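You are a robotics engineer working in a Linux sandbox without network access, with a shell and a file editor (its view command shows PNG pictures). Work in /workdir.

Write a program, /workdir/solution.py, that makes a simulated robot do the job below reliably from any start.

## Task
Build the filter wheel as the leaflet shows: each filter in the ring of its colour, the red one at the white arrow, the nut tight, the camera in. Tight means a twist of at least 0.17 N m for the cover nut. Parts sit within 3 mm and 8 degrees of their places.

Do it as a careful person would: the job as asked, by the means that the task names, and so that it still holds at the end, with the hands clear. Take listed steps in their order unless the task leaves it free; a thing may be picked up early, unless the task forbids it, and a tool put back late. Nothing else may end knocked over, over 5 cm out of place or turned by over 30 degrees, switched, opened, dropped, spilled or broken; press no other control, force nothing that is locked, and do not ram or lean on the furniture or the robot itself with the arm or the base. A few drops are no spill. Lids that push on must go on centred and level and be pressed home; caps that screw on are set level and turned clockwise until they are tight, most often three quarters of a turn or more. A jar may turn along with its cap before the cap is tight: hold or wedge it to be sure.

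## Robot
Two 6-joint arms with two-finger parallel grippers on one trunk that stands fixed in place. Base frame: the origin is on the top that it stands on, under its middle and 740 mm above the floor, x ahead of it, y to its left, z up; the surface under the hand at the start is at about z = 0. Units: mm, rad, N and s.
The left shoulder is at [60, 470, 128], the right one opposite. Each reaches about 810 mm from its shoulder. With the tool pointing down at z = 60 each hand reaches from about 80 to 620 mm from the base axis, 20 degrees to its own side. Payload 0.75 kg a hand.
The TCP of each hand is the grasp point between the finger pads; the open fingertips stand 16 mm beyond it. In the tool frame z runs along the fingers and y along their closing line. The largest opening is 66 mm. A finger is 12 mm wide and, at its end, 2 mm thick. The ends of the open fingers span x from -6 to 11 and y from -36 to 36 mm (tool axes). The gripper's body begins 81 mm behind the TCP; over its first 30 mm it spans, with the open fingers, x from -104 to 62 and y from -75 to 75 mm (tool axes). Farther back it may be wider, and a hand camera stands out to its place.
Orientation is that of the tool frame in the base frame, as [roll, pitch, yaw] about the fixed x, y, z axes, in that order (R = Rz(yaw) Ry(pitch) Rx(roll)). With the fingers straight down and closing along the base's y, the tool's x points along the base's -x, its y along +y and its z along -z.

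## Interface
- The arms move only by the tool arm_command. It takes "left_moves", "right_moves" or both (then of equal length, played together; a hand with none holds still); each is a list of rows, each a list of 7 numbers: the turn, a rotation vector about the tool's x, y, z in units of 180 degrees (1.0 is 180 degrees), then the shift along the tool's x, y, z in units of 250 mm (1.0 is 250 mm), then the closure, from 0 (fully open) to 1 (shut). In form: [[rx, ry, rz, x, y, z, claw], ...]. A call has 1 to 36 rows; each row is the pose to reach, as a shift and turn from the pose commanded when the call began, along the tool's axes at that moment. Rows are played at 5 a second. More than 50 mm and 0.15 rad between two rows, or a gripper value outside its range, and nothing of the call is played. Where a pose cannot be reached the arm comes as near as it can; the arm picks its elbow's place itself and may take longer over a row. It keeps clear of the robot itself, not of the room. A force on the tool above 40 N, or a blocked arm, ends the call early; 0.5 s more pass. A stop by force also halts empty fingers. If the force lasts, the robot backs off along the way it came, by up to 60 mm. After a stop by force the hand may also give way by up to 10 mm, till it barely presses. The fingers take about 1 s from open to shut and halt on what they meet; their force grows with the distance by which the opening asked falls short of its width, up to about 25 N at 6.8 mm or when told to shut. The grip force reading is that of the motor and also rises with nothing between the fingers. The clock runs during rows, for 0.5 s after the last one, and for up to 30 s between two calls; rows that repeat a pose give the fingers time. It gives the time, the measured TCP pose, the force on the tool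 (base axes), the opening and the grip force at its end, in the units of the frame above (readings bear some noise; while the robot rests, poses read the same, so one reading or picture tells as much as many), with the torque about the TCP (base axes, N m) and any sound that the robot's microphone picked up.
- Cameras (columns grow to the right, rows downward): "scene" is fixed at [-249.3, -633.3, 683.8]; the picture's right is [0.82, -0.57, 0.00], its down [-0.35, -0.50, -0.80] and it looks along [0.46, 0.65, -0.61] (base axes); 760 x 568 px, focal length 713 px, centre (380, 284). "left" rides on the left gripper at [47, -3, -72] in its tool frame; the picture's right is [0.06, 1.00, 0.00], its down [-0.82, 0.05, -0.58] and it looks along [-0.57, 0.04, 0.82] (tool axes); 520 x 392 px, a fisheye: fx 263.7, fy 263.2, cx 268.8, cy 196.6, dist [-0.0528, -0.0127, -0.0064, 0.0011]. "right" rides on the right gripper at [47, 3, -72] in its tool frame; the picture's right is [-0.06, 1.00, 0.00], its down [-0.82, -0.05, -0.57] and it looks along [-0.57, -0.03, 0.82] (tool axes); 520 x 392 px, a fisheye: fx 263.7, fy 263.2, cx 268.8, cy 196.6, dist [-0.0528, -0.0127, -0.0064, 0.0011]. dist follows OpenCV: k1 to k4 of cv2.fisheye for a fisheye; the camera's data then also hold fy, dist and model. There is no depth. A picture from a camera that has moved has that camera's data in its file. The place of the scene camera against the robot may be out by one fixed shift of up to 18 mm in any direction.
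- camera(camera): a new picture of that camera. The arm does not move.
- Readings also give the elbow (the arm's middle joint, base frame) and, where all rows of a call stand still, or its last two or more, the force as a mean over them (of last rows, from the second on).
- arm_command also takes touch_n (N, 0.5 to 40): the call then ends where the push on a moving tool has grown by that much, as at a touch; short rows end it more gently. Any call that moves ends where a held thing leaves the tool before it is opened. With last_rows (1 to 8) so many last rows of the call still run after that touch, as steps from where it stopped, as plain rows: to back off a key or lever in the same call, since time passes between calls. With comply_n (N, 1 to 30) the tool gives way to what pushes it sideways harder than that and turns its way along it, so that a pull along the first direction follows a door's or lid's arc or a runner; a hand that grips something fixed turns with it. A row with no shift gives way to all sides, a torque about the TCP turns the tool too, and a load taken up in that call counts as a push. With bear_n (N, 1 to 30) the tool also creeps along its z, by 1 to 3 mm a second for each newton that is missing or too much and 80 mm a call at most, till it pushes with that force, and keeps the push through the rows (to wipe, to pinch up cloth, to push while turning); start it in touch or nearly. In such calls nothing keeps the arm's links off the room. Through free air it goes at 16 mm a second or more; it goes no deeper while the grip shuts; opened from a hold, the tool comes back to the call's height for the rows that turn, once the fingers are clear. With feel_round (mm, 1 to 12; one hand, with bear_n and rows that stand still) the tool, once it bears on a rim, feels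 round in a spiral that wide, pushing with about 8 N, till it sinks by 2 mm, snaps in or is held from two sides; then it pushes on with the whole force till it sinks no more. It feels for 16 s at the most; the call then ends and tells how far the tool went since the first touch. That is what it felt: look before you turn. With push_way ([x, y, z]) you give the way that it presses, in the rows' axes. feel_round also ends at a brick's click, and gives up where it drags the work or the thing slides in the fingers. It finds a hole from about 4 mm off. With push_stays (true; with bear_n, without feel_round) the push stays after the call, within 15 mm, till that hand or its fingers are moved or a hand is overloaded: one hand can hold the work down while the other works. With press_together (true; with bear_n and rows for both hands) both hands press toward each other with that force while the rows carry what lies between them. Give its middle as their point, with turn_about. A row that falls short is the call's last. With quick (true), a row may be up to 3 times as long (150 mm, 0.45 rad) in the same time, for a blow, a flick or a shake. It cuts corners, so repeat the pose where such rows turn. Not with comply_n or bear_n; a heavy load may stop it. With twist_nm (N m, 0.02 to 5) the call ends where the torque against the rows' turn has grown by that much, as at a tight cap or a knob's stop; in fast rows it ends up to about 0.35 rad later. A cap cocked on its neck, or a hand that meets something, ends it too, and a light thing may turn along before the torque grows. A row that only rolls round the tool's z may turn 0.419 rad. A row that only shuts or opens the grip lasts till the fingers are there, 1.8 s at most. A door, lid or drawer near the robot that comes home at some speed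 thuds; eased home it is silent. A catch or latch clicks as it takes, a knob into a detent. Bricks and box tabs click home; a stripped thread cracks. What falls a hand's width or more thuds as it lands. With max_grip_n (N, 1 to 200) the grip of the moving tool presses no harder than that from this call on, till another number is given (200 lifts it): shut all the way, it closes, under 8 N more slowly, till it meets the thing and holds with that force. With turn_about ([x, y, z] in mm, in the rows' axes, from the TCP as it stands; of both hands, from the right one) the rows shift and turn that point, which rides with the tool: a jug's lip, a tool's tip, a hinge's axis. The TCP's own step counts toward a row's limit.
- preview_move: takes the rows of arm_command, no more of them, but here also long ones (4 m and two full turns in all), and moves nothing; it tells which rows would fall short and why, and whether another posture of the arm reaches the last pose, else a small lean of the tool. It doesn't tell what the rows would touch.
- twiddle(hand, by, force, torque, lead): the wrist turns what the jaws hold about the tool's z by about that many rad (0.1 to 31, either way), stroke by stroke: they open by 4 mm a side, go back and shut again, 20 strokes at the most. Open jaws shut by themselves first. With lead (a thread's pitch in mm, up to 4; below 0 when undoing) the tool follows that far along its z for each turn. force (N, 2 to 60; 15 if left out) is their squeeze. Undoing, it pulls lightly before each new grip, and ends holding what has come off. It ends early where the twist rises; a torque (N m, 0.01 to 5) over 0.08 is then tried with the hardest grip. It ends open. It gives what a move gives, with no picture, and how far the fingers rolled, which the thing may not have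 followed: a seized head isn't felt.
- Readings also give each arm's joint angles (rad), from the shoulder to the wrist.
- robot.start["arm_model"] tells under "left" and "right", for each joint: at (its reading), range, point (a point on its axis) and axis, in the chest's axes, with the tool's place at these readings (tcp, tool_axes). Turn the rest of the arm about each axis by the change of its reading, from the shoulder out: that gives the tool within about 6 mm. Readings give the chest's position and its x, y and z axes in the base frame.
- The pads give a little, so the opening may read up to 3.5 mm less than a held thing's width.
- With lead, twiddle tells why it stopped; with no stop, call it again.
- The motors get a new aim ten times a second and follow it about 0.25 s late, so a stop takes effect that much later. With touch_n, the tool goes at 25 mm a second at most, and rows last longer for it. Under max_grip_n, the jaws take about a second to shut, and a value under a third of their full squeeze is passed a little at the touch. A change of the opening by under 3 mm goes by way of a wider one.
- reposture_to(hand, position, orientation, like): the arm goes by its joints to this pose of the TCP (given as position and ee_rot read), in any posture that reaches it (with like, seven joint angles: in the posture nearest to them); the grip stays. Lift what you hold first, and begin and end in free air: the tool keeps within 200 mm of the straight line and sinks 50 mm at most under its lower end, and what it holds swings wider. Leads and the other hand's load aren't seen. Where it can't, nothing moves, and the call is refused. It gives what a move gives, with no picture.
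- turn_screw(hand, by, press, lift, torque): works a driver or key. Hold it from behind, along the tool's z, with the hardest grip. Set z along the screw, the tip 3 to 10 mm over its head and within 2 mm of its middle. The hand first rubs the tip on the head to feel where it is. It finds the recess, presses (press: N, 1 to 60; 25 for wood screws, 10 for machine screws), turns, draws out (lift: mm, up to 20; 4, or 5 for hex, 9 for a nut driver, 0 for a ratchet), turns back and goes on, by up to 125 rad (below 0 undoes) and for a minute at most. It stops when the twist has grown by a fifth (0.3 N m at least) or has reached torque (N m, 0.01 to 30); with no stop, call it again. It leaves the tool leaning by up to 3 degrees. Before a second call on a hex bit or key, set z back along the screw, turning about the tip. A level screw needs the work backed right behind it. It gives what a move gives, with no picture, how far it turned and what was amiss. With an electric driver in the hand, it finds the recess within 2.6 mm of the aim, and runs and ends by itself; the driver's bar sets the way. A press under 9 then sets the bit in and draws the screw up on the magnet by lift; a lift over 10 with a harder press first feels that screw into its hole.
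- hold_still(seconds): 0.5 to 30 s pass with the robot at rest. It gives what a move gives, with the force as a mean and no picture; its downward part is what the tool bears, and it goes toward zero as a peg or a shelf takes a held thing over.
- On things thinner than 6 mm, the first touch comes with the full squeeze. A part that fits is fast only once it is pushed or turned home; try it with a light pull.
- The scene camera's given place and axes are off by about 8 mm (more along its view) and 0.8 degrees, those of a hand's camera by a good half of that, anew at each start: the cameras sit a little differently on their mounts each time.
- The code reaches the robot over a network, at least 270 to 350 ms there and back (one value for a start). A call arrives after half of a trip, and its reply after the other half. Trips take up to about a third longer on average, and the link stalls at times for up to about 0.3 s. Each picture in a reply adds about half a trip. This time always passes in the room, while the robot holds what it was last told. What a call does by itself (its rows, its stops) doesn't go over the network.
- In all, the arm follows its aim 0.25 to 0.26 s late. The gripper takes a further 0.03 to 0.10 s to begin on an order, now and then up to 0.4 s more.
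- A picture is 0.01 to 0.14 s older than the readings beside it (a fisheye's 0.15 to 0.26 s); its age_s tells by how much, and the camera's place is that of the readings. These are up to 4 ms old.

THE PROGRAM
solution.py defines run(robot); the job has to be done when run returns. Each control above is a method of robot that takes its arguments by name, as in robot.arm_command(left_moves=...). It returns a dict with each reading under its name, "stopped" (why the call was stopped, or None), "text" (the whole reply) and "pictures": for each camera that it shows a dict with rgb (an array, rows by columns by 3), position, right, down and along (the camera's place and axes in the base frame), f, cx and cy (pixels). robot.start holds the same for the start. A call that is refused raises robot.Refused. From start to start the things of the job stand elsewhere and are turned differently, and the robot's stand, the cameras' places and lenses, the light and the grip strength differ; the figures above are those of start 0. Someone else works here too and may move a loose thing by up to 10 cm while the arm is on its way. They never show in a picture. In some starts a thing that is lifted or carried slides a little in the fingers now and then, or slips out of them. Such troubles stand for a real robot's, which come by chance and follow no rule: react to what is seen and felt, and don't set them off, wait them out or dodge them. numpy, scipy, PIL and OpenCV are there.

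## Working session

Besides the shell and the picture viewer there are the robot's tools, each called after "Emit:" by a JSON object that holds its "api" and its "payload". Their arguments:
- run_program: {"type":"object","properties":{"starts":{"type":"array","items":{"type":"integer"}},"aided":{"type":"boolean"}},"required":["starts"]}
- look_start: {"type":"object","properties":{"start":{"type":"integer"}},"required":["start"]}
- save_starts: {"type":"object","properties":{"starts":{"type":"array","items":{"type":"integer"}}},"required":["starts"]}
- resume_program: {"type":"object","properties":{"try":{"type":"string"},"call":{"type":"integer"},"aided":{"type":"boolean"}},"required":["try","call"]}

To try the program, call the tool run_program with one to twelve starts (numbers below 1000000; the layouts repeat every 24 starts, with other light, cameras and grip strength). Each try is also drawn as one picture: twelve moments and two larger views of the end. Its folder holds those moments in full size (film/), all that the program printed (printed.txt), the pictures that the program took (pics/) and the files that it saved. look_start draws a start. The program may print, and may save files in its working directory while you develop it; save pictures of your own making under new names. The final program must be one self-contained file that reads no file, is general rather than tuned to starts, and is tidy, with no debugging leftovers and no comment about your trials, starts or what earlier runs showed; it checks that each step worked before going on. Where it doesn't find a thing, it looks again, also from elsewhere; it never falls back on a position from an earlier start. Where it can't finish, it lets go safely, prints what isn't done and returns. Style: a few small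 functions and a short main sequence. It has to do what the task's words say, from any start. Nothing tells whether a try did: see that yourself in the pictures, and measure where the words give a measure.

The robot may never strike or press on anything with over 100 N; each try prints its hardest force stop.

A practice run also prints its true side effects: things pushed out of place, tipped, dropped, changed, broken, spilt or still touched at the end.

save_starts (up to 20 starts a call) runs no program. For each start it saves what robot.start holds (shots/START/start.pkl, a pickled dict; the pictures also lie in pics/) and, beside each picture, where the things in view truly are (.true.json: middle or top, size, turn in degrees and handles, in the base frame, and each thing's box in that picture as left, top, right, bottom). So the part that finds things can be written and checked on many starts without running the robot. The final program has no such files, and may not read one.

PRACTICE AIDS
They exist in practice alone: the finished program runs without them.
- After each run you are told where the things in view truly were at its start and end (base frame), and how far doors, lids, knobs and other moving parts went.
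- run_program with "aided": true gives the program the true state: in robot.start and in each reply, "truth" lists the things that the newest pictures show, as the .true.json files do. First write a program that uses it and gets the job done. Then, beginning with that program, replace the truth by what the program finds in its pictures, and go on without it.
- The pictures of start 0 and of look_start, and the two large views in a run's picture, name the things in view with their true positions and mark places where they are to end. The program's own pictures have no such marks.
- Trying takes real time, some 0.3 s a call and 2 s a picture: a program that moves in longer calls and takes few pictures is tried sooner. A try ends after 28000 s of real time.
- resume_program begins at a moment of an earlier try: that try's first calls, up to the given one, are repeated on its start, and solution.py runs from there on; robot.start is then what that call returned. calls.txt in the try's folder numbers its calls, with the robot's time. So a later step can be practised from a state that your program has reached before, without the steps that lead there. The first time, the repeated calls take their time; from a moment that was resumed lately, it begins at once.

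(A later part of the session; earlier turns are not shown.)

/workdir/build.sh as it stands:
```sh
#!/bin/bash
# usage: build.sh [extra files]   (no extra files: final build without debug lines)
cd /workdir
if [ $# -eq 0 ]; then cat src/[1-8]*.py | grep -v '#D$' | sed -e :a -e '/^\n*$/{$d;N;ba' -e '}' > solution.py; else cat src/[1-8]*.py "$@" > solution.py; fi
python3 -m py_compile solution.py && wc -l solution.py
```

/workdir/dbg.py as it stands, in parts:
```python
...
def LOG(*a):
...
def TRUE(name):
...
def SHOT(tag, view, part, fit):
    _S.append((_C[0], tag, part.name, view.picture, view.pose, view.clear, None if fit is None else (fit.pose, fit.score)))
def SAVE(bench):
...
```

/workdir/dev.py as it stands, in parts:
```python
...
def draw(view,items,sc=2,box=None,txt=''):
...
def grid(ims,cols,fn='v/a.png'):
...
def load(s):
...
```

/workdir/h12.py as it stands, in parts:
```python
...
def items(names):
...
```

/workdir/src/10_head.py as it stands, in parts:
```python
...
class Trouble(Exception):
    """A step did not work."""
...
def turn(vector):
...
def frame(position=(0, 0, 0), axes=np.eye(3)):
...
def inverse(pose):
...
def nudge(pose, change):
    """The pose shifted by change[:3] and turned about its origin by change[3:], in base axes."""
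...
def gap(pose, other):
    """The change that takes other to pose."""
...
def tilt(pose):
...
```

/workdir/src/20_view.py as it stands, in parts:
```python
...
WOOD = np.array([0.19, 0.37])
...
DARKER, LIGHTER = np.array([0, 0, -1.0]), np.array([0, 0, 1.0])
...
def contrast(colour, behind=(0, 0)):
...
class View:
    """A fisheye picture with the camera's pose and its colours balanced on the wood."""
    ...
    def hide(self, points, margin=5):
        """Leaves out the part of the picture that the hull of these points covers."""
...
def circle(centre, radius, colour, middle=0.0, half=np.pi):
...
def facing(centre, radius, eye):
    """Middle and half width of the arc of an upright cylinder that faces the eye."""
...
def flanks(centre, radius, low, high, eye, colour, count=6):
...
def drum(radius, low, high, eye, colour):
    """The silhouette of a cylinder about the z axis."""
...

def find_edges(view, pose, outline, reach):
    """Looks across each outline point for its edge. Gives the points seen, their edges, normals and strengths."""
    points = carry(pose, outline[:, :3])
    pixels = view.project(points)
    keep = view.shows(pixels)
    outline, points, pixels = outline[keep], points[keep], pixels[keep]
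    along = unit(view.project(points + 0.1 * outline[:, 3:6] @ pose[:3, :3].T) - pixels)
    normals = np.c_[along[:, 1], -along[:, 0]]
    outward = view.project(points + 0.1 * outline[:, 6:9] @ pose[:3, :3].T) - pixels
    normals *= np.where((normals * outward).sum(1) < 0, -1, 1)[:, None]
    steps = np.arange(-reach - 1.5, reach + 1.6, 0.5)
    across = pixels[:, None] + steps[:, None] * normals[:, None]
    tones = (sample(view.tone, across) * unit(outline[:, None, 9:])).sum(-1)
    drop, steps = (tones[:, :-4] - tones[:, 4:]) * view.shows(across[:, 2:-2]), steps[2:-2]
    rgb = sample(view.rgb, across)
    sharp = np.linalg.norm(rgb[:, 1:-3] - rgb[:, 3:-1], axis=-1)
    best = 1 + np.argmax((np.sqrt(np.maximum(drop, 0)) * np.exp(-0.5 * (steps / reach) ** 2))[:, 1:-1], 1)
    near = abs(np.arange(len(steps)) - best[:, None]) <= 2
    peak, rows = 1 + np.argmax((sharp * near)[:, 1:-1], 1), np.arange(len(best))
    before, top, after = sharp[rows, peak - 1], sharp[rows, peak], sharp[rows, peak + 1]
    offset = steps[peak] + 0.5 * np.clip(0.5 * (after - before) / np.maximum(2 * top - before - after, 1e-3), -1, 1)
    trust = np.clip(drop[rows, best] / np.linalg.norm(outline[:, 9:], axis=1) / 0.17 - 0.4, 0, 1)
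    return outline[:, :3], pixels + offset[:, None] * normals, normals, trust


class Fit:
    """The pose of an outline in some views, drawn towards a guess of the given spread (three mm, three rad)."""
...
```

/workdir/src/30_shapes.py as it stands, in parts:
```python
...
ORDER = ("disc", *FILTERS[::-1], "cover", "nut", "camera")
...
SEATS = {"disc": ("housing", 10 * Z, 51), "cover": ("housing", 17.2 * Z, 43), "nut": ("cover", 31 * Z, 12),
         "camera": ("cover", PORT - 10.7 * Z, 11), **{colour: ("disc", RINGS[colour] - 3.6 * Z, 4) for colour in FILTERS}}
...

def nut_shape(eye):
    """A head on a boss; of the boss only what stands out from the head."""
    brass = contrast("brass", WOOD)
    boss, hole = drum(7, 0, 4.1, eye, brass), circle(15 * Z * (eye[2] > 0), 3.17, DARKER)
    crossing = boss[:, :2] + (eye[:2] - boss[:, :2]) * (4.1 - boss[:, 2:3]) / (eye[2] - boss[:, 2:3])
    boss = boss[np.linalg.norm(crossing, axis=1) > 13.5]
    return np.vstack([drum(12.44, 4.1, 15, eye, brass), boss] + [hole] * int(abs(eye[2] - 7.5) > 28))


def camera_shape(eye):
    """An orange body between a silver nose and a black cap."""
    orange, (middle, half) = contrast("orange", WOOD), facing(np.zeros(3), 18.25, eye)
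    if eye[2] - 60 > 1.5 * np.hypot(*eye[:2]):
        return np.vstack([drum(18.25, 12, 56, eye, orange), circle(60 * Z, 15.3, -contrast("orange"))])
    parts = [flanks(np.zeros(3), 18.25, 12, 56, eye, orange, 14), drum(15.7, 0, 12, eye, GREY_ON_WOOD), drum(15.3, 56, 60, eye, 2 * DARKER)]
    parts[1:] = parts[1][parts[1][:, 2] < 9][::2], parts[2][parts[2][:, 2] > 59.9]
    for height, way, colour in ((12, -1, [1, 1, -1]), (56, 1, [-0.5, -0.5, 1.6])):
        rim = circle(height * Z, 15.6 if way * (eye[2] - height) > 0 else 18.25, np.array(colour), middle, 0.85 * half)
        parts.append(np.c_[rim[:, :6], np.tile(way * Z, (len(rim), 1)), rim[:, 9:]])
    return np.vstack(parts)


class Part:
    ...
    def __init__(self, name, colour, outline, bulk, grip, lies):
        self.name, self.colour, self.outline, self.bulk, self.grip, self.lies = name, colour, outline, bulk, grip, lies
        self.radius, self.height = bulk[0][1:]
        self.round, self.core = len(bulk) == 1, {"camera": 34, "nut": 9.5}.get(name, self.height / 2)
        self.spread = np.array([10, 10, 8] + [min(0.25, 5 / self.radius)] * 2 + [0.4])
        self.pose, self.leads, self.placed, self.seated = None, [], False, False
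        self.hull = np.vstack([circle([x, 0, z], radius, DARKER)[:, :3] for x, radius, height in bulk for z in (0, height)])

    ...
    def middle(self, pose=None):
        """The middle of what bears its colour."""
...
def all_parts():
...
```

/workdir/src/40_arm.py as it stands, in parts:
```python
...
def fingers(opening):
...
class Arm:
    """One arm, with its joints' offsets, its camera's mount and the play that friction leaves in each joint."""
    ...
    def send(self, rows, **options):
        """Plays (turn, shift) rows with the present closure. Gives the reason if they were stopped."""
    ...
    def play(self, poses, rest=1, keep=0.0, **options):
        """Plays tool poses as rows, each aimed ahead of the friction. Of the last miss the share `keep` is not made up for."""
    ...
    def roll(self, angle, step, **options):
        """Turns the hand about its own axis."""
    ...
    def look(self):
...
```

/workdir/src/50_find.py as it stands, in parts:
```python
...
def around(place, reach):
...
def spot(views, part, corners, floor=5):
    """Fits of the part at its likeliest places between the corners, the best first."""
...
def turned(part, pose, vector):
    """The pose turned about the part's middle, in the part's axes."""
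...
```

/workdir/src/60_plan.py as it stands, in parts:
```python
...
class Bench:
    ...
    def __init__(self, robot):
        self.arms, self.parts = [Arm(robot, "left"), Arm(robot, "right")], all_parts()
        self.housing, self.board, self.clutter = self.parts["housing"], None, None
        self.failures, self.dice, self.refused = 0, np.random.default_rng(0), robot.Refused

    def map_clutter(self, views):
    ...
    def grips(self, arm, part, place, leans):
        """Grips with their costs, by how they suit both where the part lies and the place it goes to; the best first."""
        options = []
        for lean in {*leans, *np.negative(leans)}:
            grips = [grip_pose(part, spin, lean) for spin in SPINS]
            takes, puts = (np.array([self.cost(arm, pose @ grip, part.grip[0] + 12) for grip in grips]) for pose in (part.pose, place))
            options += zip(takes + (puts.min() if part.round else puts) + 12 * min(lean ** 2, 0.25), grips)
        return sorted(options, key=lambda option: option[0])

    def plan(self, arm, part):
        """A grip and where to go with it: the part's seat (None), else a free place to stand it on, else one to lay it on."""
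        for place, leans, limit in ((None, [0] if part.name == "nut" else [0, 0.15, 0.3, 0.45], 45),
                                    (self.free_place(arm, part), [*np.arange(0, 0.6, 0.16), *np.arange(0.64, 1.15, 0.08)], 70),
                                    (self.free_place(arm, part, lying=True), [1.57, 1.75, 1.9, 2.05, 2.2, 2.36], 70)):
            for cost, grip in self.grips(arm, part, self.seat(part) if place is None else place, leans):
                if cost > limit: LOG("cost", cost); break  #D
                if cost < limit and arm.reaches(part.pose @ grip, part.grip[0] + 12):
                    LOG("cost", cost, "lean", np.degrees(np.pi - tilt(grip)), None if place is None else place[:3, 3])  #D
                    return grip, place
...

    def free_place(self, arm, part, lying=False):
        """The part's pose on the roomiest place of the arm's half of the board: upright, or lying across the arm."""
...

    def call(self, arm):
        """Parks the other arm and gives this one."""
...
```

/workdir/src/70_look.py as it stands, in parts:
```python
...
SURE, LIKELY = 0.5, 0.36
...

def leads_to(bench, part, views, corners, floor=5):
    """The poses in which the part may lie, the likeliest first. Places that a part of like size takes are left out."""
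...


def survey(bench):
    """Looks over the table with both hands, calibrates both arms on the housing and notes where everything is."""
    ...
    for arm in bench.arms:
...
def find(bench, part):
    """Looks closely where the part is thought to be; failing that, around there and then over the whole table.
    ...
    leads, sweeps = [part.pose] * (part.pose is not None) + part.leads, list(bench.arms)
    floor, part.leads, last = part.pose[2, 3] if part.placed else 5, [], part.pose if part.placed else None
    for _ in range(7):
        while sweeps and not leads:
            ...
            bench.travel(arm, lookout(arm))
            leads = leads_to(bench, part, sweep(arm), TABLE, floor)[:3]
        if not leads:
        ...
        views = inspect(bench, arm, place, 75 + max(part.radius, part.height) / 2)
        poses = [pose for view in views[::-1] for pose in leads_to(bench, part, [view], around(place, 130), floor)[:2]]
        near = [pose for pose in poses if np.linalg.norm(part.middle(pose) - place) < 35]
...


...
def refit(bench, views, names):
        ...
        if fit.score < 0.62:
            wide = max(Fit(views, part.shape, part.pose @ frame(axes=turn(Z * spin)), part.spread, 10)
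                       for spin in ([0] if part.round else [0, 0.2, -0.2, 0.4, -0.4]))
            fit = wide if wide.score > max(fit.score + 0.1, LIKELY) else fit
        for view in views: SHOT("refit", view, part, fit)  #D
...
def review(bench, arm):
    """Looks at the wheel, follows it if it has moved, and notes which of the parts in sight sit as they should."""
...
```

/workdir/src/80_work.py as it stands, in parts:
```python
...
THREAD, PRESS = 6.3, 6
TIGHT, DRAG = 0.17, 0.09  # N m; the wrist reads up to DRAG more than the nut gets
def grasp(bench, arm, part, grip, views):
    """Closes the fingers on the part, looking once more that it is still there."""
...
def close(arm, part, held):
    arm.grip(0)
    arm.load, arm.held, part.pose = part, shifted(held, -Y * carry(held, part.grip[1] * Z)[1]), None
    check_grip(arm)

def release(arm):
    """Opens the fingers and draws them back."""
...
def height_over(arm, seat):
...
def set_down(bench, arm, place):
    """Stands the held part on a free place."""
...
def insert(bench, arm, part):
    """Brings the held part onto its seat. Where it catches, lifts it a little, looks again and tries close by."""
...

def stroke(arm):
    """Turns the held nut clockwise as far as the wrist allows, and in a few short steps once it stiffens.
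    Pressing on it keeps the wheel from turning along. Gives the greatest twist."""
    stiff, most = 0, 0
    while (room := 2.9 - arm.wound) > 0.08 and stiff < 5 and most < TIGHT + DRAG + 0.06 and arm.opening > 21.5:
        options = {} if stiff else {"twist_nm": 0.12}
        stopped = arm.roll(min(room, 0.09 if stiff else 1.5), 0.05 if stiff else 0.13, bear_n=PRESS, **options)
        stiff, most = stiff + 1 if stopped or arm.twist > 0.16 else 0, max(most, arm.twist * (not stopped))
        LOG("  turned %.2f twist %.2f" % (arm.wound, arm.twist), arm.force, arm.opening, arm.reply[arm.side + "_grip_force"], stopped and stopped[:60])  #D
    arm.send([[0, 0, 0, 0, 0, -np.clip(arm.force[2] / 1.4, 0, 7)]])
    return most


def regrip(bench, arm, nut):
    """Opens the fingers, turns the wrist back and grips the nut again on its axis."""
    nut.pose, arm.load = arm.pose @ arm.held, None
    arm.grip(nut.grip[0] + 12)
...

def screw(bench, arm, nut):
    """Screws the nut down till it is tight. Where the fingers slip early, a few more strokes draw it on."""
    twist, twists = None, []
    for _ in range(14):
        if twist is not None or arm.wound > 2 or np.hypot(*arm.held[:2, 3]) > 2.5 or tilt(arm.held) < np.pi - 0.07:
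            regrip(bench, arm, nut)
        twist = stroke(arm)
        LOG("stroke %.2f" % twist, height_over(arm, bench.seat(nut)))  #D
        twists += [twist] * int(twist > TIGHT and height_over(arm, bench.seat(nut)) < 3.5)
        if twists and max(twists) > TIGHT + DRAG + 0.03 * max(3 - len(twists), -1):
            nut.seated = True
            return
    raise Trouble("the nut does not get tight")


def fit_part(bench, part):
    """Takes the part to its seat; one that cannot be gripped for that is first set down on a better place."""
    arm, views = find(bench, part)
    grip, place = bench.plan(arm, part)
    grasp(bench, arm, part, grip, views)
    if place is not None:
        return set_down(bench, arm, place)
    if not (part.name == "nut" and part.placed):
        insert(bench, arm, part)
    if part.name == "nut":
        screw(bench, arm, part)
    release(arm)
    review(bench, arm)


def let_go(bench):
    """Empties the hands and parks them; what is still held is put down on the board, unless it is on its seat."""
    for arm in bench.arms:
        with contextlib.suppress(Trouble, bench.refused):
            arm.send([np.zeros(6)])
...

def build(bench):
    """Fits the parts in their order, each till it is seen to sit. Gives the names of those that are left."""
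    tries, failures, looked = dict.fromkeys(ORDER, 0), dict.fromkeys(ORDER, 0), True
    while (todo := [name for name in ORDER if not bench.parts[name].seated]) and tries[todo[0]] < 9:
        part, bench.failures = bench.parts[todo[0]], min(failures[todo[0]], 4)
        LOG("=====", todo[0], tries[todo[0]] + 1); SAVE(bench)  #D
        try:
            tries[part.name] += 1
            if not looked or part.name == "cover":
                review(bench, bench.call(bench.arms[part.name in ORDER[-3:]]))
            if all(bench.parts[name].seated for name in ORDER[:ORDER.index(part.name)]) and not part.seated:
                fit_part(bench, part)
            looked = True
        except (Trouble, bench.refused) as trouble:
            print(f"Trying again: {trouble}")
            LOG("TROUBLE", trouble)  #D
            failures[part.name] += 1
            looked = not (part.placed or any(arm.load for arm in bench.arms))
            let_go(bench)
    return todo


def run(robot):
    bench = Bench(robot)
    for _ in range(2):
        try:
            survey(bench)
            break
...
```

View /workdir/v/a.png

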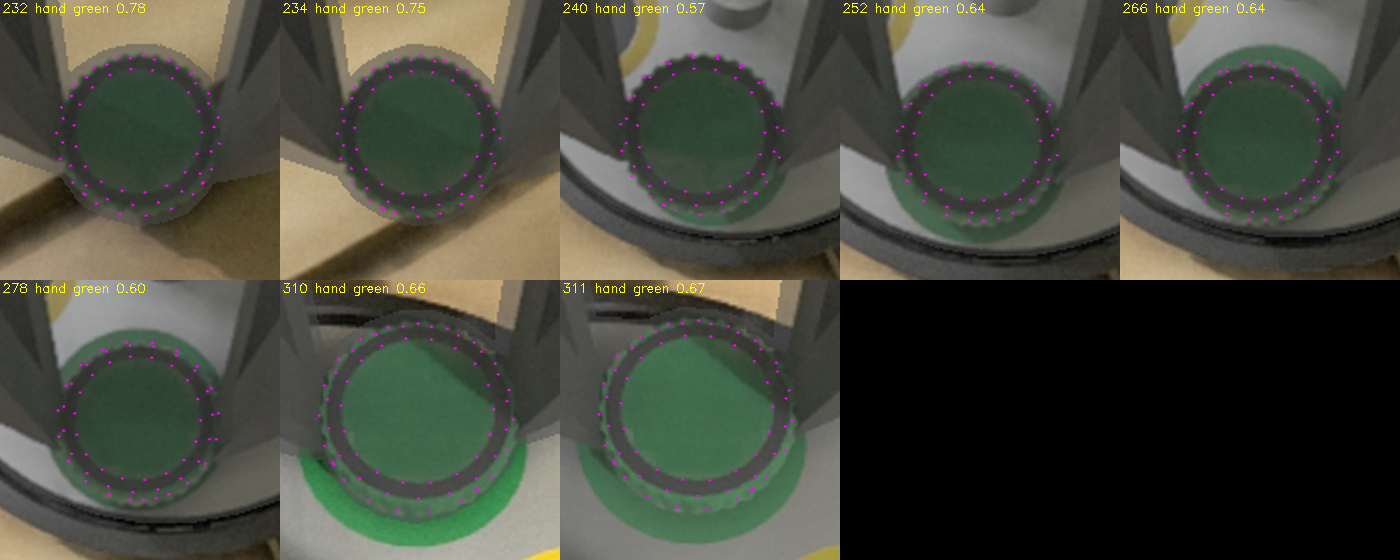

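```bash
cd /workdir && export OMP_NUM_THREADS=1; cp -r src src_028; python3 - <<'E'
p='src/30_shapes.py'; s=open(p).read()
a=s.index('def nut_shape'); b=s.index('    parts = [flanks(np.zeros(3), 18.25, 12, 56, eye, orange, 14)')
s=s[:a]+'''def nut_shape(eye):
    """A head on a boss."""
    brass, hole = contrast("brass", WOOD), circle(15 * Z * (eye[2] > 0), 3.17, DARKER)
    boss = beside(drum(7, 0, 4.1, eye, brass), eye, 4.1, 13.5)
    return np.vstack([drum(12.44, 4.1, 15, eye, brass), boss] + [hole] * int(abs(eye[2] - 7.5) > 28))


def camera_shape(eye):
    """An orange body between a silver nose and a black cap."""
    orange, (middle, half) = contrast("orange", WOOD), facing(np.zeros(3), 18.25, eye)
    if eye[2] - 60 > np.hypot(*eye[:2]):
        return np.vstack([beside(drum(18.25, 12, 56, eye, orange), eye, 60, 16), drum(15.3, 56, 60, eye, DARKER - contrast("orange") / 2)])
'''+s[b:]
open(p,'w').write(s)
p='src/20_view.py'; s=open(p).read()
s=s.replace('''def find_edges(''','''def beside(outline, eye, height, radius):
    """The points of an outline whose lines of sight miss a disc about the z axis."""
    share = (height - outline[:, 2:3]) / (eye[2] - outline[:, 2:3])
    return outline[np.linalg.norm(outline[:, :2] + share * (eye[:2] - outline[:, :2]), axis=1) > radius]


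def find_edges(''')
open(p,'w').write(s)
E
cat > d7.py <<'E'
from dev import *
import re
ns={}; exec(open('src_028/10_head.py').read()+open('src_028/20_view.py').read()+open('src_028/30_shapes.py').read(),ns); old=ns['camera_shape']
P=all_parts()['camera']; ims=[]
for d in sorted(glob.glob('runs/02[248]*')):
    L=open(d+'/log.txt').read().split('\n'); first={}
    for i,l in enumerate(L):
        if 'in hand camera' in l and 'at grip' in L[i-1]: first[int(l[:4])]=np.array([float(x) for x in re.findall(r'-?\d+\.\d*',l)][1:7])/[1,1,1,57,57,57]
    G={}
    for c,tag,name,pic,pose,clear,fit in pickle.load(open(d+'/shots.pkl','rb')):
        if name!='camera': continue
        v=View(pic,pose); v.clear=clear
        if tag=='hand' and c in first:
            ref=nudge(fit[0],-first[c]); r=[max(Fit([v],s,ref,np.array([2.5,0.4,2.5,0.02,0.12,0.05]),k) for k in (2.5,7)) for s in (old,camera_shape)]
            print(d[5:],c,'lean %3.0f'%np.degrees(np.pi-tilt(ref)),*['%.2f %s'%(f.score,(gap(f.pose,ref)*[1,1,1,57,57,57])[[0,2,4]]) for f in r]); ims.append(draw(v,[(camera_shape,r[1].pose)],sc=1.5,box=90,txt=d[9:]))
        if tag in('find','hover','refit') and fit[1]>0.4 and tilt(fit[0])<0.3: G.setdefault((c,tag),[[],fit])[0].append(v)
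    for k,(vs,fit) in G.items():
        r=[Fit(vs,s,fit[0],P.spread,3) for s in (old,camera_shape)]
        if len(sys.argv)>1: print('     ',k,*['%.2f tilt %.1f'%(f.score,np.degrees(tilt(f.pose))) for f in r],gap(r[1].pose,r[0].pose)[:3])
grid(ims,6)
E
python3 d7.py 1
```

```text
022_start1 556 lean   8 0.00 [0. 0. 0.] 0.00 [0. 0. 0.]
      (547, 'find') 0.67 tilt 0.2 0.70 tilt 0.8 [-0.28 -0.49  0.64]
      (549, 'hover') 0.73 tilt 0.8 0.73 tilt 1.6 [-0.27  0.07 -2.01]
      (585, 'refit') 0.00 tilt 0.3 0.00 tilt 0.3 [0. 0. 0.]
022_start2 550 lean   0 0.00 [0. 0. 0.] 0.00 [0. 0. 0.]
      (541, 'find') 0.58 tilt 0.6 0.57 tilt 1.0 [-0.2   0.05  0.01]
      (543, 'hover') 0.72 tilt 0.6 0.66 tilt 2.2 [-0.61 -0.01 -1.48]
      (570, 'refit') 0.00 tilt 0.8 0.00 tilt 0.8 [0. 0. 0.]
022_start3 567 lean   0 0.00 [0. 0. 0.] 0.00 [0. 0. 0.]
      (560, 'find') 0.55 tilt 0.5 0.60 tilt 0.8 [-0.51 -0.22  0.06]
      (562, 'hover') 0.67 tilt 0.3 0.70 tilt 0.7 [-0.11  0.21  0.1 ]
      (593, 'refit') 0.00 tilt 1.7 0.00 tilt 1.7 [0. 0. 0.]
024_start12 924 lean   0 0.00 [0. 0. 0.] 0.00 [0. 0. 0.]
      (911, 'find') 0.68 tilt 0.4 0.67 tilt 0.9 [-0.44 -0.25  0.46]
      (913, 'hover') 0.73 tilt 0.4 0.70 tilt 1.1 [-0.31 -0.11 -0.85]
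      (950, 'refit') 0.00 tilt 0.4 0.00 tilt 0.4 [0. 0. 0.]
024_start15 741 lean 109 0.17 [-0.71 -1.15 -1.09] 0.17 [-0.71 -1.15 -1.09]
024_start15 779 lean   1 0.00 [0. 0. 0.] 0.00 [0. 0. 0.]
      (766, 'find') 0.70 tilt 1.0 0.71 tilt 2.7 [-0.05 -2.29  0.9 ]
      (768, 'hover') 0.75 tilt 0.5 0.68 tilt 1.6 [-0.27 -0.23 -1.11]
      (804, 'refit') 0.00 tilt 1.4 0.00 tilt 1.4 [0. 0. 0.]
024_start5 531 lean  26 0.00 [0. 0. 0.] 0.00 [0. 0. 0.]
      (559, 'refit') 0.00 tilt 0.4 0.00 tilt 0.4 [0. 0. 0.]
024_start7 598 lean  90 0.24 [-0.34  1.94 -0.18] 0.24 [-0.34  1.94 -0.18]
024_start7 628 lean   0 0.00 [0. 0. 0.] 0.00 [0. 0. 0.]
      (621, 'find') 0.75 tilt 0.2 0.75 tilt 0.9 [-0.33 -0.39  0.42]
      (623, 'hover') 0.73 tilt 0.5 0.72 tilt 1.2 [-0.14 -0.2  -0.99]
      (654, 'refit') 0.00 tilt 0.7 0.00 tilt 0.7 [0. 0. 0.]
028_start15 576 lean 135 0.00 [ 0.  0. -0.] 0.00 [ 0.  0. -0.]
028_start15 603 lean  46 0.00 [0. 0. 0.] 0.00 [0. 0. 0.]
028_start15 629 lean   0 0.00 [0. 0. 0.] 0.00 [0. 0. 0.]
      (620, 'find') 0.67 tilt 0.4 0.70 tilt 0.8 [-0.21 -0.08  0.1 ]
      (623, 'hover') 0.70 tilt 0.5 0.71 tilt 1.5 [-0.14 -0.26 -1.62]
      (655, 'refit') 0.00 tilt 1.3 0.00 tilt 1.3 [0. 0. 0.]
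028_start48 583 lean   0 0.00 [0. 0. 0.] 0.00 [0. 0. 0.]
      (572, 'find') 0.63 tilt 0.1 0.61 tilt 0.3 [0.13 0.01 0.31]
      (575, 'hover') 0.72 tilt 0.9 0.70 tilt 2.0 [-0.36 -0.2  -0.96]
      (611, 'refit') 0.00 tilt 1.8 0.00 tilt 1.8 [0. 0. 0.]
028_start52 566 lean  17 0.00 [0. 0. 0.] 0.00 [0. 0. 0.]
      (553, 'find') 0.58 tilt 0.9 0.68 tilt 0.2 [ 0.24 -0.42  0.8 ]
      (556, 'hover') 0.59 tilt 8.4 0.56 tilt 10.1 [-0.86  1.59 -0.19]
      (591, 'refit') 0.00 tilt 1.4 0.00 tilt 1.4 [0. 0. 0.]
028_start56 610 lean  16 0.00 [0. 0. 0.] 0.00 [0. 0. 0.]
      (594, 'find') 0.69 tilt 0.3 0.68 tilt 1.0 [-0.46 -0.11 -0.25]
      (599, 'hover') 0.64 tilt 1.9 0.67 tilt 0.6 [ 1.93  2.34 -1.  ]
      (638, 'refit') 0.00 tilt 0.2 0.00 tilt 0.2 [0. 0. 0.]
028_start57 535 lean   0 0.00 [0. 0. 0.] 0.00 [0. 0. 0.]
      (522, 'find') 0.64 tilt 0.6 0.67 tilt 0.5 [-0.18 -0.    0.14]
      (525, 'hover') 0.72 tilt 0.1 0.64 tilt 0.8 [-0.2   0.02 -0.53]
      (597, 'refit') 0.00 tilt 0.4 0.00 tilt 0.4 [0. 0. 0.]
028_start7 729 lean  90 0.00 [0.   0.08 0.22] 0.00 [0.   0.08 0.22]
028_start7 755 lean  50 0.00 [0. 0. 0.] 0.00 [0. 0. 0.]
028_start7 788 lean   0 0.00 [0. 0. 0.] 0.00 [0. 0. 0.]
      (773, 'find') 0.65 tilt 0.4 0.68 tilt 1.2 [-0.53 -0.43  0.68]
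      (776, 'hover') 0.72 tilt 0.5 0.68 tilt 1.4 [-0.22 -0.18 -1.29]
      (813, 'refit') 0.00 tilt 1.7 0.00 tilt 1.7 [0. 0. 0.]
```

View /workdir/v/a.png

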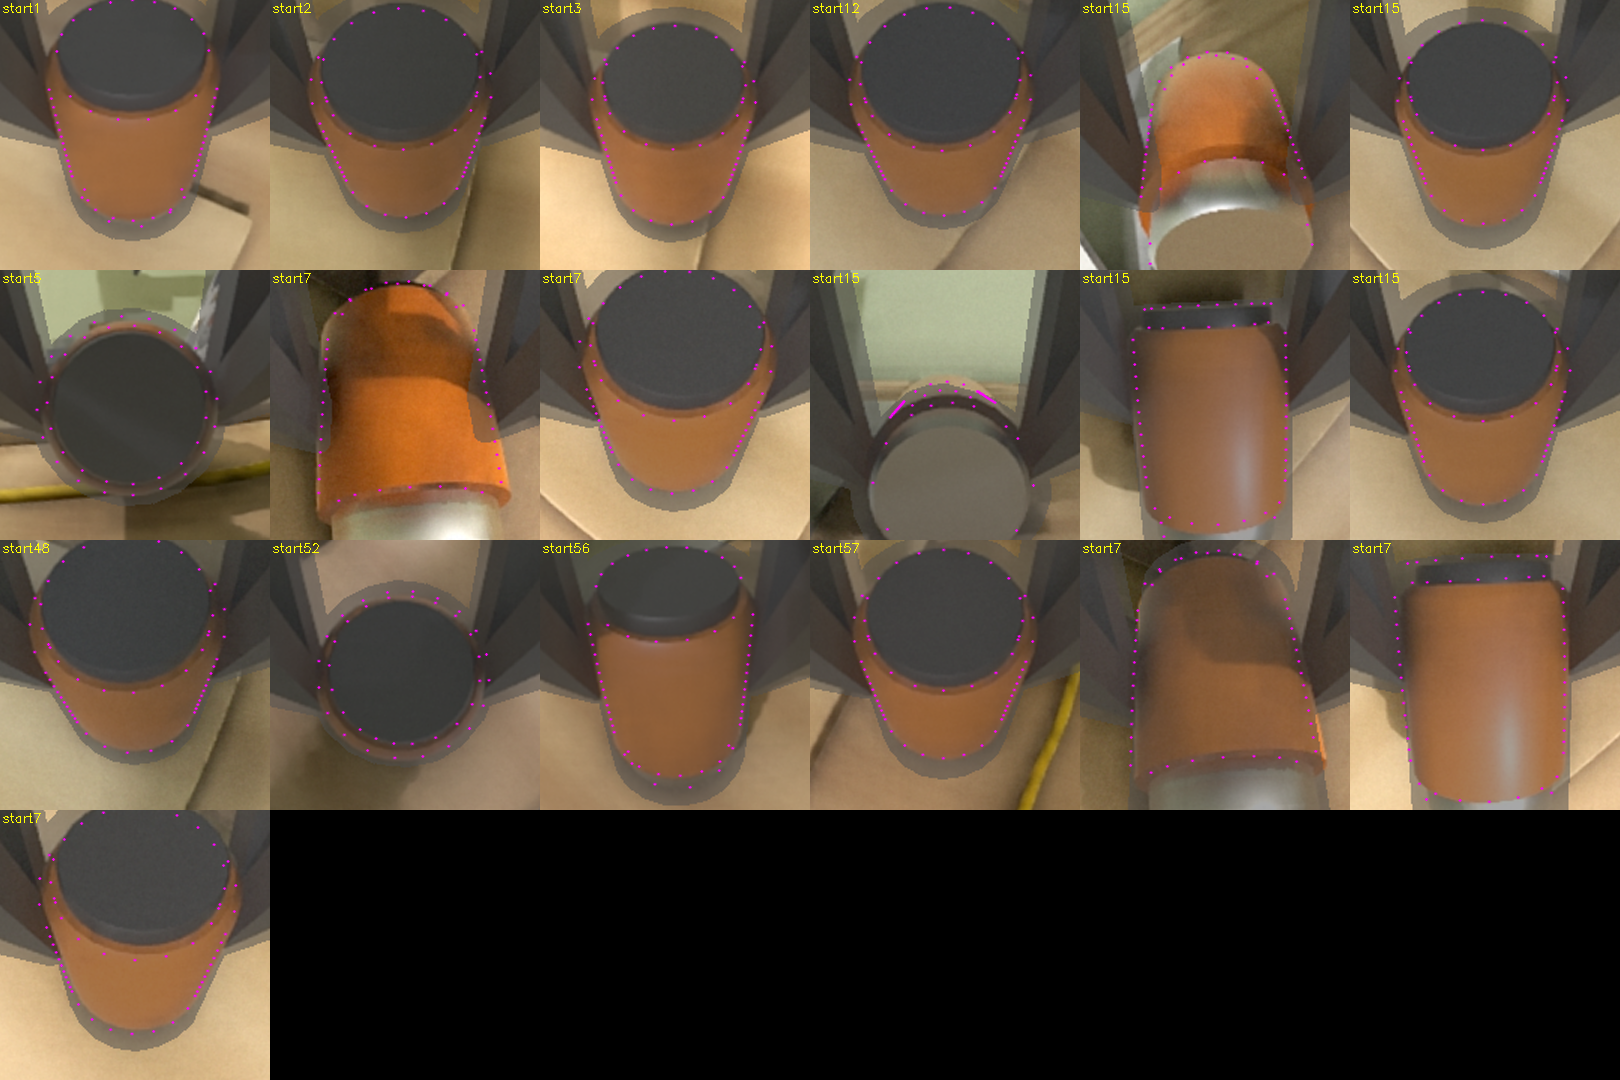

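```bash
cd /workdir && export OMP_NUM_THREADS=1; sed -i 's/view.pose, view.clear, None/view.pose, view.clear.copy(), None/' dbg.py; cat > d8.py <<'E'
from dev import *
import re
ns={}; exec(open('src_028/10_head.py').read()+open('src_028/20_view.py').read()+open('src_028/30_shapes.py').read(),ns); old=ns['camera_shape']
P=all_parts()['camera']; H=[]; M=[]
for d in sorted(glob.glob('runs/02[248]*')):
    L=open(d+'/log.txt').read().split('\n'); first={}
    for i,l in enumerate(L):
        if 'in hand camera' in l and 'at grip' in L[i-1]: first[int(l[:4])]=np.array([float(x) for x in re.findall(r'-?\d+\.\d*',l)][1:7])/[1,1,1,57,57,57]
    last=[]
    for c,tag,name,pic,pose,clear,fit in pickle.load(open(d+'/shots.pkl','rb')):
        if name!='camera': continue
        v=View(pic,pose)
        if tag=='hand' and c in first and tilt(fit[0])>2.6:
            for f in fingers(35.6): v.hide(f,3)
            H.append((d,v,nudge(fit[0],-first[c])))
        if tag=='find': v.clear=clear; last=(last+[v])[-2:]
        if tag=='hover' and tilt(fit[0])<0.1: v.clear=clear; M.append((last+[v],fit[0]))
def mk(rb=18.25,lo=12,hi=56,rc=15.3,top=60,base=None):
    def shape(eye):
        if eye[2]-60<=np.hypot(*eye[:2]): return old(eye)
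        return np.vstack([beside(drum(rb,lo,hi,eye,contrast('orange',WOOD)),eye,top,rc+0.7),drum(rc,base or hi,top,eye,DARKER-contrast('orange')/2)])
    return shape
def ev(s,v=False):
    h=[(max(Fit([w],s,ref,np.array([2.5,0.4,2.5,0.02,0.12,0.05]),k) for k in (2.5,7)),ref) for d,w,ref in H]
    g=np.array([(gap(f.pose,r)*[1,1,1,57,57,57])[[0,2,4]] for f,r in h]); m=[Fit(vs,s,p,P.spread,3) for vs,p in M]
    if v:
        for (d,w,r),(f,_),x in zip(H,h,g): print(d,'%.2f'%f.score,x)
        grid([draw(w,[(s,f.pose)],sc=2,box=80) for (d,w,r),(f,_) in zip(H,h)][:10],5)
    return 'hand %.2f %s %s | multi %.2f tilt %.1f'%(np.mean([f.score for f,_ in h]),np.median(g,0),np.median(abs(g-np.median(g,0)),0),np.mean([f.score for f in m]),np.degrees(np.median([tilt(f.pose) for f in m])))
if __name__=='__main__':
  print('old',ev(old))
  for k in [{},dict(base=57),dict(base=58),dict(base=59),dict(rc=15),dict(rc=14.7),dict(rc=15,base=57),dict(rc=15,base=57,hi=57),dict(rc=15,base=57,lo=13),dict(rc=15,base=57,lo=11),dict(rc=15,base=57,rb=18),dict(rc=15,base=58,rb=18)]: print(k,ev(mk(**k)))
E
python3 d8.py
```

```text
old hand 0.54 [ 0.61 -1.4  -0.06] [0.52 0.63 0.28] | multi 0.64 tilt 0.4
{} hand 0.64 [ 0.39 -0.82  1.51] [0.33 0.4  0.13] | multi 0.64 tilt 0.8
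{'base': 57} hand 0.66 [ 0.47 -1.31  0.8 ] [0.39 0.18 0.15] | multi 0.65 tilt 0.7
{'base': 58} hand 0.70 [ 0.35 -1.56  0.11] [0.49 0.25 0.15] | multi 0.66 tilt 0.7
{'base': 59} hand 0.72 [ 0.2  -1.82 -0.42] [0.51 0.42 0.21] | multi 0.67 tilt 0.6
{'rc': 15} hand 0.72 [ 0.5  -1.4   0.88] [0.41 0.3  0.12] | multi 0.68 tilt 0.5
{'rc': 14.7} hand 0.76 [ 0.38 -2.26  0.11] [0.5  0.45 0.11] | multi 0.65 tilt 0.3
{'rc': 15, 'base': 57} hand 0.75 [ 0.38 -1.84  0.12] [0.48 0.43 0.1 ] | multi 0.68 tilt 0.4
{'rc': 15, 'base': 57, 'hi': 57} hand 0.71 [ 0.33 -1.85  0.15] [0.37 0.44 0.09] | multi 0.67 tilt 0.4
{'rc': 15, 'base': 57, 'lo': 13} hand 0.77 [ 0.61 -1.86  0.35] [0.41 0.45 0.2 ] | multi 0.68 tilt 0.5
{'rc': 15, 'base': 57, 'lo': 11} hand 0.72 [ 0.2  -1.79 -0.  ] [0.4  0.38 0.11] | multi 0.67 tilt 0.3
{'rc': 15, 'base': 57, 'rb': 18} hand 0.68 [ 0.85 -1.96  0.54] [0.44 0.44 0.25] | multi 0.63 tilt 0.7
{'rc': 15, 'base': 58, 'rb': 18} hand 0.71 [ 0.62 -2.36 -0.15] [0.39 0.44 0.1 ] | multi 0.62 tilt 0.6
```

```bash
cd /workdir && export OMP_NUM_THREADS=1; cat > d9.py <<'E'
from d8 import *
for k in [dict(rc=15.1,base=57),dict(rc=15.1,base=57.5),dict(rc=15,base=57,top=59),dict(rc=15,base=57,top=61),dict(rc=15.1,base=57.5,rb=18.4),dict(rc=15.1,base=57.5,rb=18.5,lo=12.5)]: print(k,ev(mk(**k)))
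ev(mk(rc=15.1,base=57.5),True)
E
python3 d9.py
```

```text
{'rc': 15.1, 'base': 57} hand 0.73 [ 0.45 -1.54  0.36] [0.46 0.28 0.13] | multi 0.68 tilt 0.5
{'rc': 15.1, 'base': 57.5} hand 0.74 [ 0.34 -1.76  0.07] [0.49 0.38 0.08] | multi 0.68 tilt 0.4
{'rc': 15, 'base': 57, 'top': 59} hand 0.72 [ 0.35 -3.2  -0.27] [0.43 0.47 0.1 ] | multi 0.67 tilt 0.4
{'rc': 15, 'base': 57, 'top': 61} hand 0.69 [ 0.23 -0.5   0.59] [0.35 0.37 0.2 ] | multi 0.68 tilt 0.4
{'rc': 15.1, 'base': 57.5, 'rb': 18.4} hand 0.77 [ 0.09 -1.64 -0.14] [0.53 0.26 0.13] | multi 0.70 tilt 0.4
{'rc': 15.1, 'base': 57.5, 'rb': 18.5, 'lo': 12.5} hand 0.76 [ 0.08 -1.51 -0.16] [0.31 0.28 0.11] | multi 0.70 tilt 0.3
runs/022_start1 0.58 [ 0.09 -1.4  -0.27]
runs/022_start2 0.80 [ 0.31 -2.27  0.1 ]
runs/022_start3 0.80 [ 0.59 -1.88  0.07]
runs/024_start12 0.86 [ 0.34 -2.14  0.04]
runs/024_start15 0.83 [ 0.95 -0.56  0.07]
runs/024_start5 0.61 [-1.68  3.13 -0.53]
runs/024_start7 0.86 [-0.15 -1.99  0.11]
runs/028_start15 0.85 [ 0.57 -2.03 -0.11]
runs/028_start48 0.82 [-0.18 -1.53  0.38]
runs/028_start52 0.55 [1.08 2.08 1.94]
runs/028_start56 0.44 [ 0.91 -1.31  0.11]
runs/028_start57 0.83 [ 0.68 -1.76 -0.14]
runs/028_start7 0.83 [-0.48 -2.78 -0.01]
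```

View /workdir/v/a.png

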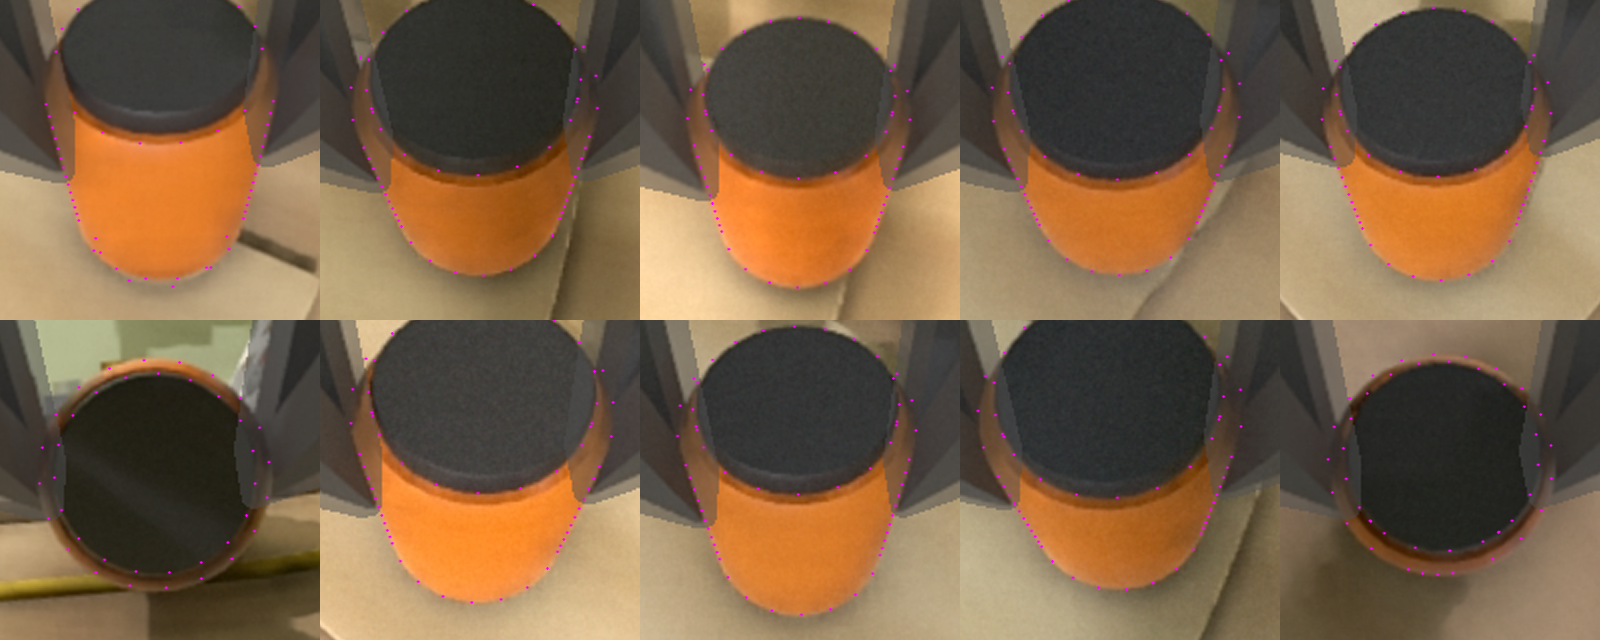

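```bash
cd /workdir && export OMP_NUM_THREADS=1; cat > ed.py <<'E'
def sub(p,a,b):
    p='/workdir/src/'+p; s=open(p).read(); assert s.count(a)==1,(p,a,s.count(a)); open(p,'w').write(s.replace(a,b))
def cut(p,a,b,new):
    p='/workdir/src/'+p; s=open(p).read(); i=s.index(a); j=s.index(b,i) if b else len(s); open(p,'w').write(s[:i]+new+s[j:])
E
python3 - <<'E'
from ed import *
sub('30_shapes.py','''    if eye[2] - 60 > np.hypot(*eye[:2]):
        return np.vstack([beside(drum(18.25, 12, 56, eye, orange), eye, 60, 16), drum(15.3, 56, 60, eye, DARKER - contrast("orange") / 2)])
''','''    if eye[2] - 60 > 0.7 * np.hypot(*eye[:2]):
        return np.vstack([beside(drum(18.4, 12, 56, eye, orange), eye, 60, 16), drum(15.2, 57.5, 60, eye, DARKER - contrast("orange") / 2)])
''')
sub('60_plan.py','+ 12 * min(lean ** 2, 0.25), grips)','+ np.interp(lean, [-0.5, 0, 0.5], [2, 0, 5]), grips)')
cut('70_look.py','def leads_to','def survey','''def leads_to(bench, part, views, corners):
    """The poses in which the part may lie on the table or the wheel, the likeliest first. Places that a part of like size takes are left out."""
    fits = spot(views, part, corners)
    if part is not bench.housing and bench.parts[SEATS[part.name][0]].placed and part.handled:
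        seat = bench.seat(part)[:3, 3]
        fits += [fit for fit in spot(views, part, corners, seat[2]) if np.linalg.norm(fit.pose[:3, 3] - seat) < 160]
    others = [other for other in bench.parts.values() if other is not part and other.pose is not None]
    return [fit.pose for fit in sorted(fits, reverse=True) if fit.score > (SURE if part.radius > 50 else LIKELY) * 0.85
            and all(np.hypot(*(other.middle() - part.middle(fit.pose))[:2]) + abs(other.radius - part.radius) > 15
                    or fit.score > 0.6 for other in others)]


''')
sub('70_look.py',"    floor, part.leads, last = part.pose[2, 3] if part.placed else 5, [], part.pose if part.placed else None\n","    part.leads, last = [], part.pose if part.placed else None\n")
sub('70_look.py',"TABLE, floor)[:3]","TABLE)[:3]")
sub('70_look.py',"around(place, 130), floor)[:2]","around(place, 130))[:2]")
sub('30_shapes.py',"self.pose, self.leads, self.placed, self.seated = None, [], False, False","self.pose, self.leads, self.handled, self.placed, self.seated = None, [], False, False, False")
sub('80_work.py',"    arm.grip(0)\n","    arm.grip(0)\n    part.handled = True\n")
sub('70_look.py','''            wide = max(Fit(views, part.shape, part.pose @ frame(axes=turn(Z * spin)), part.spread, 10)
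                       for spin in ([0] if part.round else [0, 0.2, -0.2, 0.4, -0.4]))
''','''            others = [bench.seat(part)] if part.round else [turned(part, part.pose, Z * spin) for spin in (0.2, -0.2, 0.4, -0.4)]
            wide = max(Fit(views, part.shape, pose, part.spread, 10) for pose in [part.pose, *others])
''')
# nut
cut('80_work.py','def stroke','def regrip','''def stroke(arm):
    """Turns the held nut clockwise as far as the wrist allows, and in a few short steps once it stiffens.
    Pressing on it keeps the wheel from turning along. Gives the greatest twist."""
    stiff, most = 0, 0
    while (room := 2.9 - arm.wound) > 0.08 and stiff < 5 and most < TIGHT + DRAG + 0.06 and arm.opening > 21.5:
        options = {} if stiff else {"twist_nm": 0.12}
        stopped = arm.roll(min(room, 0.09 if stiff else 1.5), 0.05 if stiff else 0.13, bear_n=PRESS, **options)
        stiff, most = stiff + 1 if stopped or arm.twist > 0.16 else 0, max(most, arm.twist * (not stopped))
        LOG("  turned %.2f twist %.2f" % (arm.wound, arm.twist), arm.force, arm.opening, arm.reply[arm.side + "_grip_force"], stopped and stopped[:60])  #D
        if not stopped and most > max(TIGHT + DRAG, arm.twist + 0.04):
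            break
    arm.send([[0, 0, 0, 0, 0, -np.clip(arm.force[2] / 1.4, 0, 7)]])
    return most


''')
cut('80_work.py','def screw','def let_go','''def screw(bench, arm, nut):
    """Screws the nut down till it is tight. Where the fingers slip early, a few more strokes draw it on."""
    for count in range(14):
        if count or arm.wound > 2 or np.hypot(*arm.held[:2, 3]) > 2.5 or tilt(arm.held) < np.pi - 0.07:
            regrip(bench, arm, nut)
        before, twist = arm.pose @ arm.held, stroke(arm)
        LOG("stroke %.2f" % twist, height_over(arm, bench.seat(nut)))  #D
        bench.twists += [twist] * int(twist > TIGHT and height_over(arm, bench.seat(nut)) < 3.5)
        nut.seated = max(bench.twists, default=0) > TIGHT + DRAG + 0.03 * max(2 - len(bench.twists), -1)
        if arm.opening < 21.5:
            arm.held = inverse(arm.pose) @ before
            raise Trouble("the nut slips out of the fingers")
        if nut.seated:
            return
    raise Trouble("the nut does not get tight")


def fit_part(bench, part):
    """Takes the part to its seat; one that cannot be gripped for that, or that hides the wheel, is first set down on a better place."""
    arm, views = find(bench, part)
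    grip, place = bench.plan(arm, part)
    grasp(bench, arm, part, grip, views)
    if place is not None:
        return set_down(bench, arm, place)
    if not (part.name == "nut" and part.placed):
        bench.twists = []
        insert(bench, arm, part)
    if part.name == "nut":
        screw(bench, arm, part)
    release(arm)
    review(bench, arm)


''')
sub('60_plan.py',"        self.failures, self.dice, self.refused = 0, np.random.default_rng(0), robot.Refused\n","        self.twists, self.failures, self.dice, self.refused = [], 0, np.random.default_rng(0), robot.Refused\n")
sub('60_plan.py','''        for place, leans, limit in ((None, [0] if part.name == "nut" else [0, 0.15, 0.3, 0.45], 45),
                                    (self.free_place(arm, part), [*np.arange(0, 0.6, 0.16), *np.arange(0.64, 1.15, 0.08)], 70),
                                    (self.free_place(arm, part, lying=True), [1.57, 1.75, 1.9, 2.05, 2.2, 2.36], 70)):
''','''        ways = [(None, [0] if part.name == "nut" else [0, 0.15, 0.3, 0.45], 45),
                (self.free_place(arm, part), [*np.arange(0, 0.6, 0.16), *np.arange(0.64, 1.15, 0.08)], 70),
                (self.free_place(arm, part, lying=True), [1.57, 1.75, 1.9, 2.05, 2.2, 2.36], 70)]
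        for place, leans, limit in ways[self.hides_wheel(part):]:
''')
sub('60_plan.py','''    def free_place''','''    def hides_wheel(self, part):
        """Whether the part is a wide one that lies loose on the wheel."""
        loose = part.handled and not (part.placed or part.round or part.pose is None)
        return bool(loose and np.hypot(*(part.middle() - self.housing.middle())[:2]) < part.radius + self.housing.radius)

    def free_place''')
cut('80_work.py','def build','def run','''def build(bench):
    """Fits the parts in their order, each till it is seen to sit. Gives the names of those that are left."""
    tries, failures, looked, dropped = dict.fromkeys(ORDER, 0), dict.fromkeys(ORDER, 0), True, False
    while (todo := [name for name in ORDER if not bench.parts[name].seated]) and tries[todo[0]] < 9:
        part, bench.failures = bench.parts[todo[0]], min(failures[todo[0]], 4)
        LOG("=====", todo[0], tries[todo[0]] + 1); SAVE(bench)  #D
        try:
            tries[part.name] += 1
            if dropped and not part.round:
                find(bench, part)
            if not bench.hides_wheel(part) and (not looked or part.name == "cover"):
                review(bench, bench.call(bench.arms[part.name in ORDER[-3:]]))
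                looked = True
            if all(bench.parts[name].seated for name in ORDER[:ORDER.index(part.name)]) and not part.seated:
                fit_part(bench, part)
            dropped = False
        except (Trouble, bench.refused) as trouble:
            print(f"Trying again: {trouble}")
            LOG("TROUBLE", trouble)  #D
            failures[part.name] += 1
            dropped = any(arm.load for arm in bench.arms) and not part.placed
            looked = not (part.placed or dropped)
            let_go(bench)
    return todo


''')
E
cat > drop.py <<'E'

_carry_over, _dropped = carry_over, set()
_rng = np.random.default_rng(int(time.time()))
def carry_over(bench, arm, seat, height):
    name = arm.load.name
    if name not in _dropped and height != 30:
        _dropped.add(name); play = Arm.play; f = _rng.uniform(0, 1) ** 0.5; here = arm.pose[:3, 3]
        total = np.hypot(*(here - seat[:3, 3])[:2])
        def dropping(self, poses, rest=1, keep=0.0, **o):
            for k, p in enumerate(poses):
                if np.hypot(*(p[:3, 3] - seat[:3, 3])[:2]) < max(12, total * (1 - f)):
                    Arm.play = play; play(self, poses[:k + 1], 0); self.grip(self.load.grip[0] + 14); self.grip(0)
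                    self.look(); LOG("DROPPED", name, (self.pose @ self.held)[:3, 3], TRUE(name)); raise Trouble("dropped on purpose")
            return play(self, poses, rest, keep, **o)
        Arm.play = dropping
        try: return _carry_over(bench, arm, seat, height)
        finally: Arm.play = play
    return _carry_over(bench, arm, seat, height)
E
./build.sh dbg.py drop.py; python3 - <<'E'
from d8 import *
print(ev(camera_shape,True))
E
```

```text
1324 solution.py
runs/022_start1 0.88 [-0.42 -1.13 -0.47]
runs/022_start2 0.83 [ 0.05 -1.91  0.11]
runs/022_start3 0.81 [ 0.33 -1.52  0.09]
runs/024_start12 0.89 [ 0.07 -1.65  0.07]
runs/024_start15 0.85 [ 0.68 -0.13  0.11]
runs/024_start5 0.61 [-1.8   3.62 -0.4 ]
runs/024_start7 0.86 [-0.43 -1.61  0.13]
runs/028_start15 0.86 [ 0.27 -1.67 -0.11]
runs/028_start48 0.84 [-0.46 -1.15  0.36]
runs/028_start52 0.54 [1.33 2.98 2.66]
runs/028_start56 0.44 [ 0.91 -1.31  0.11]
runs/028_start57 0.87 [ 0.4  -1.39 -0.17]
runs/028_start7 0.82 [-0.75 -2.38 -0.01]
hand 0.78 [ 0.07 -1.39  0.09] [0.5  0.26 0.1 ] | multi 0.69 tilt 0.5
```

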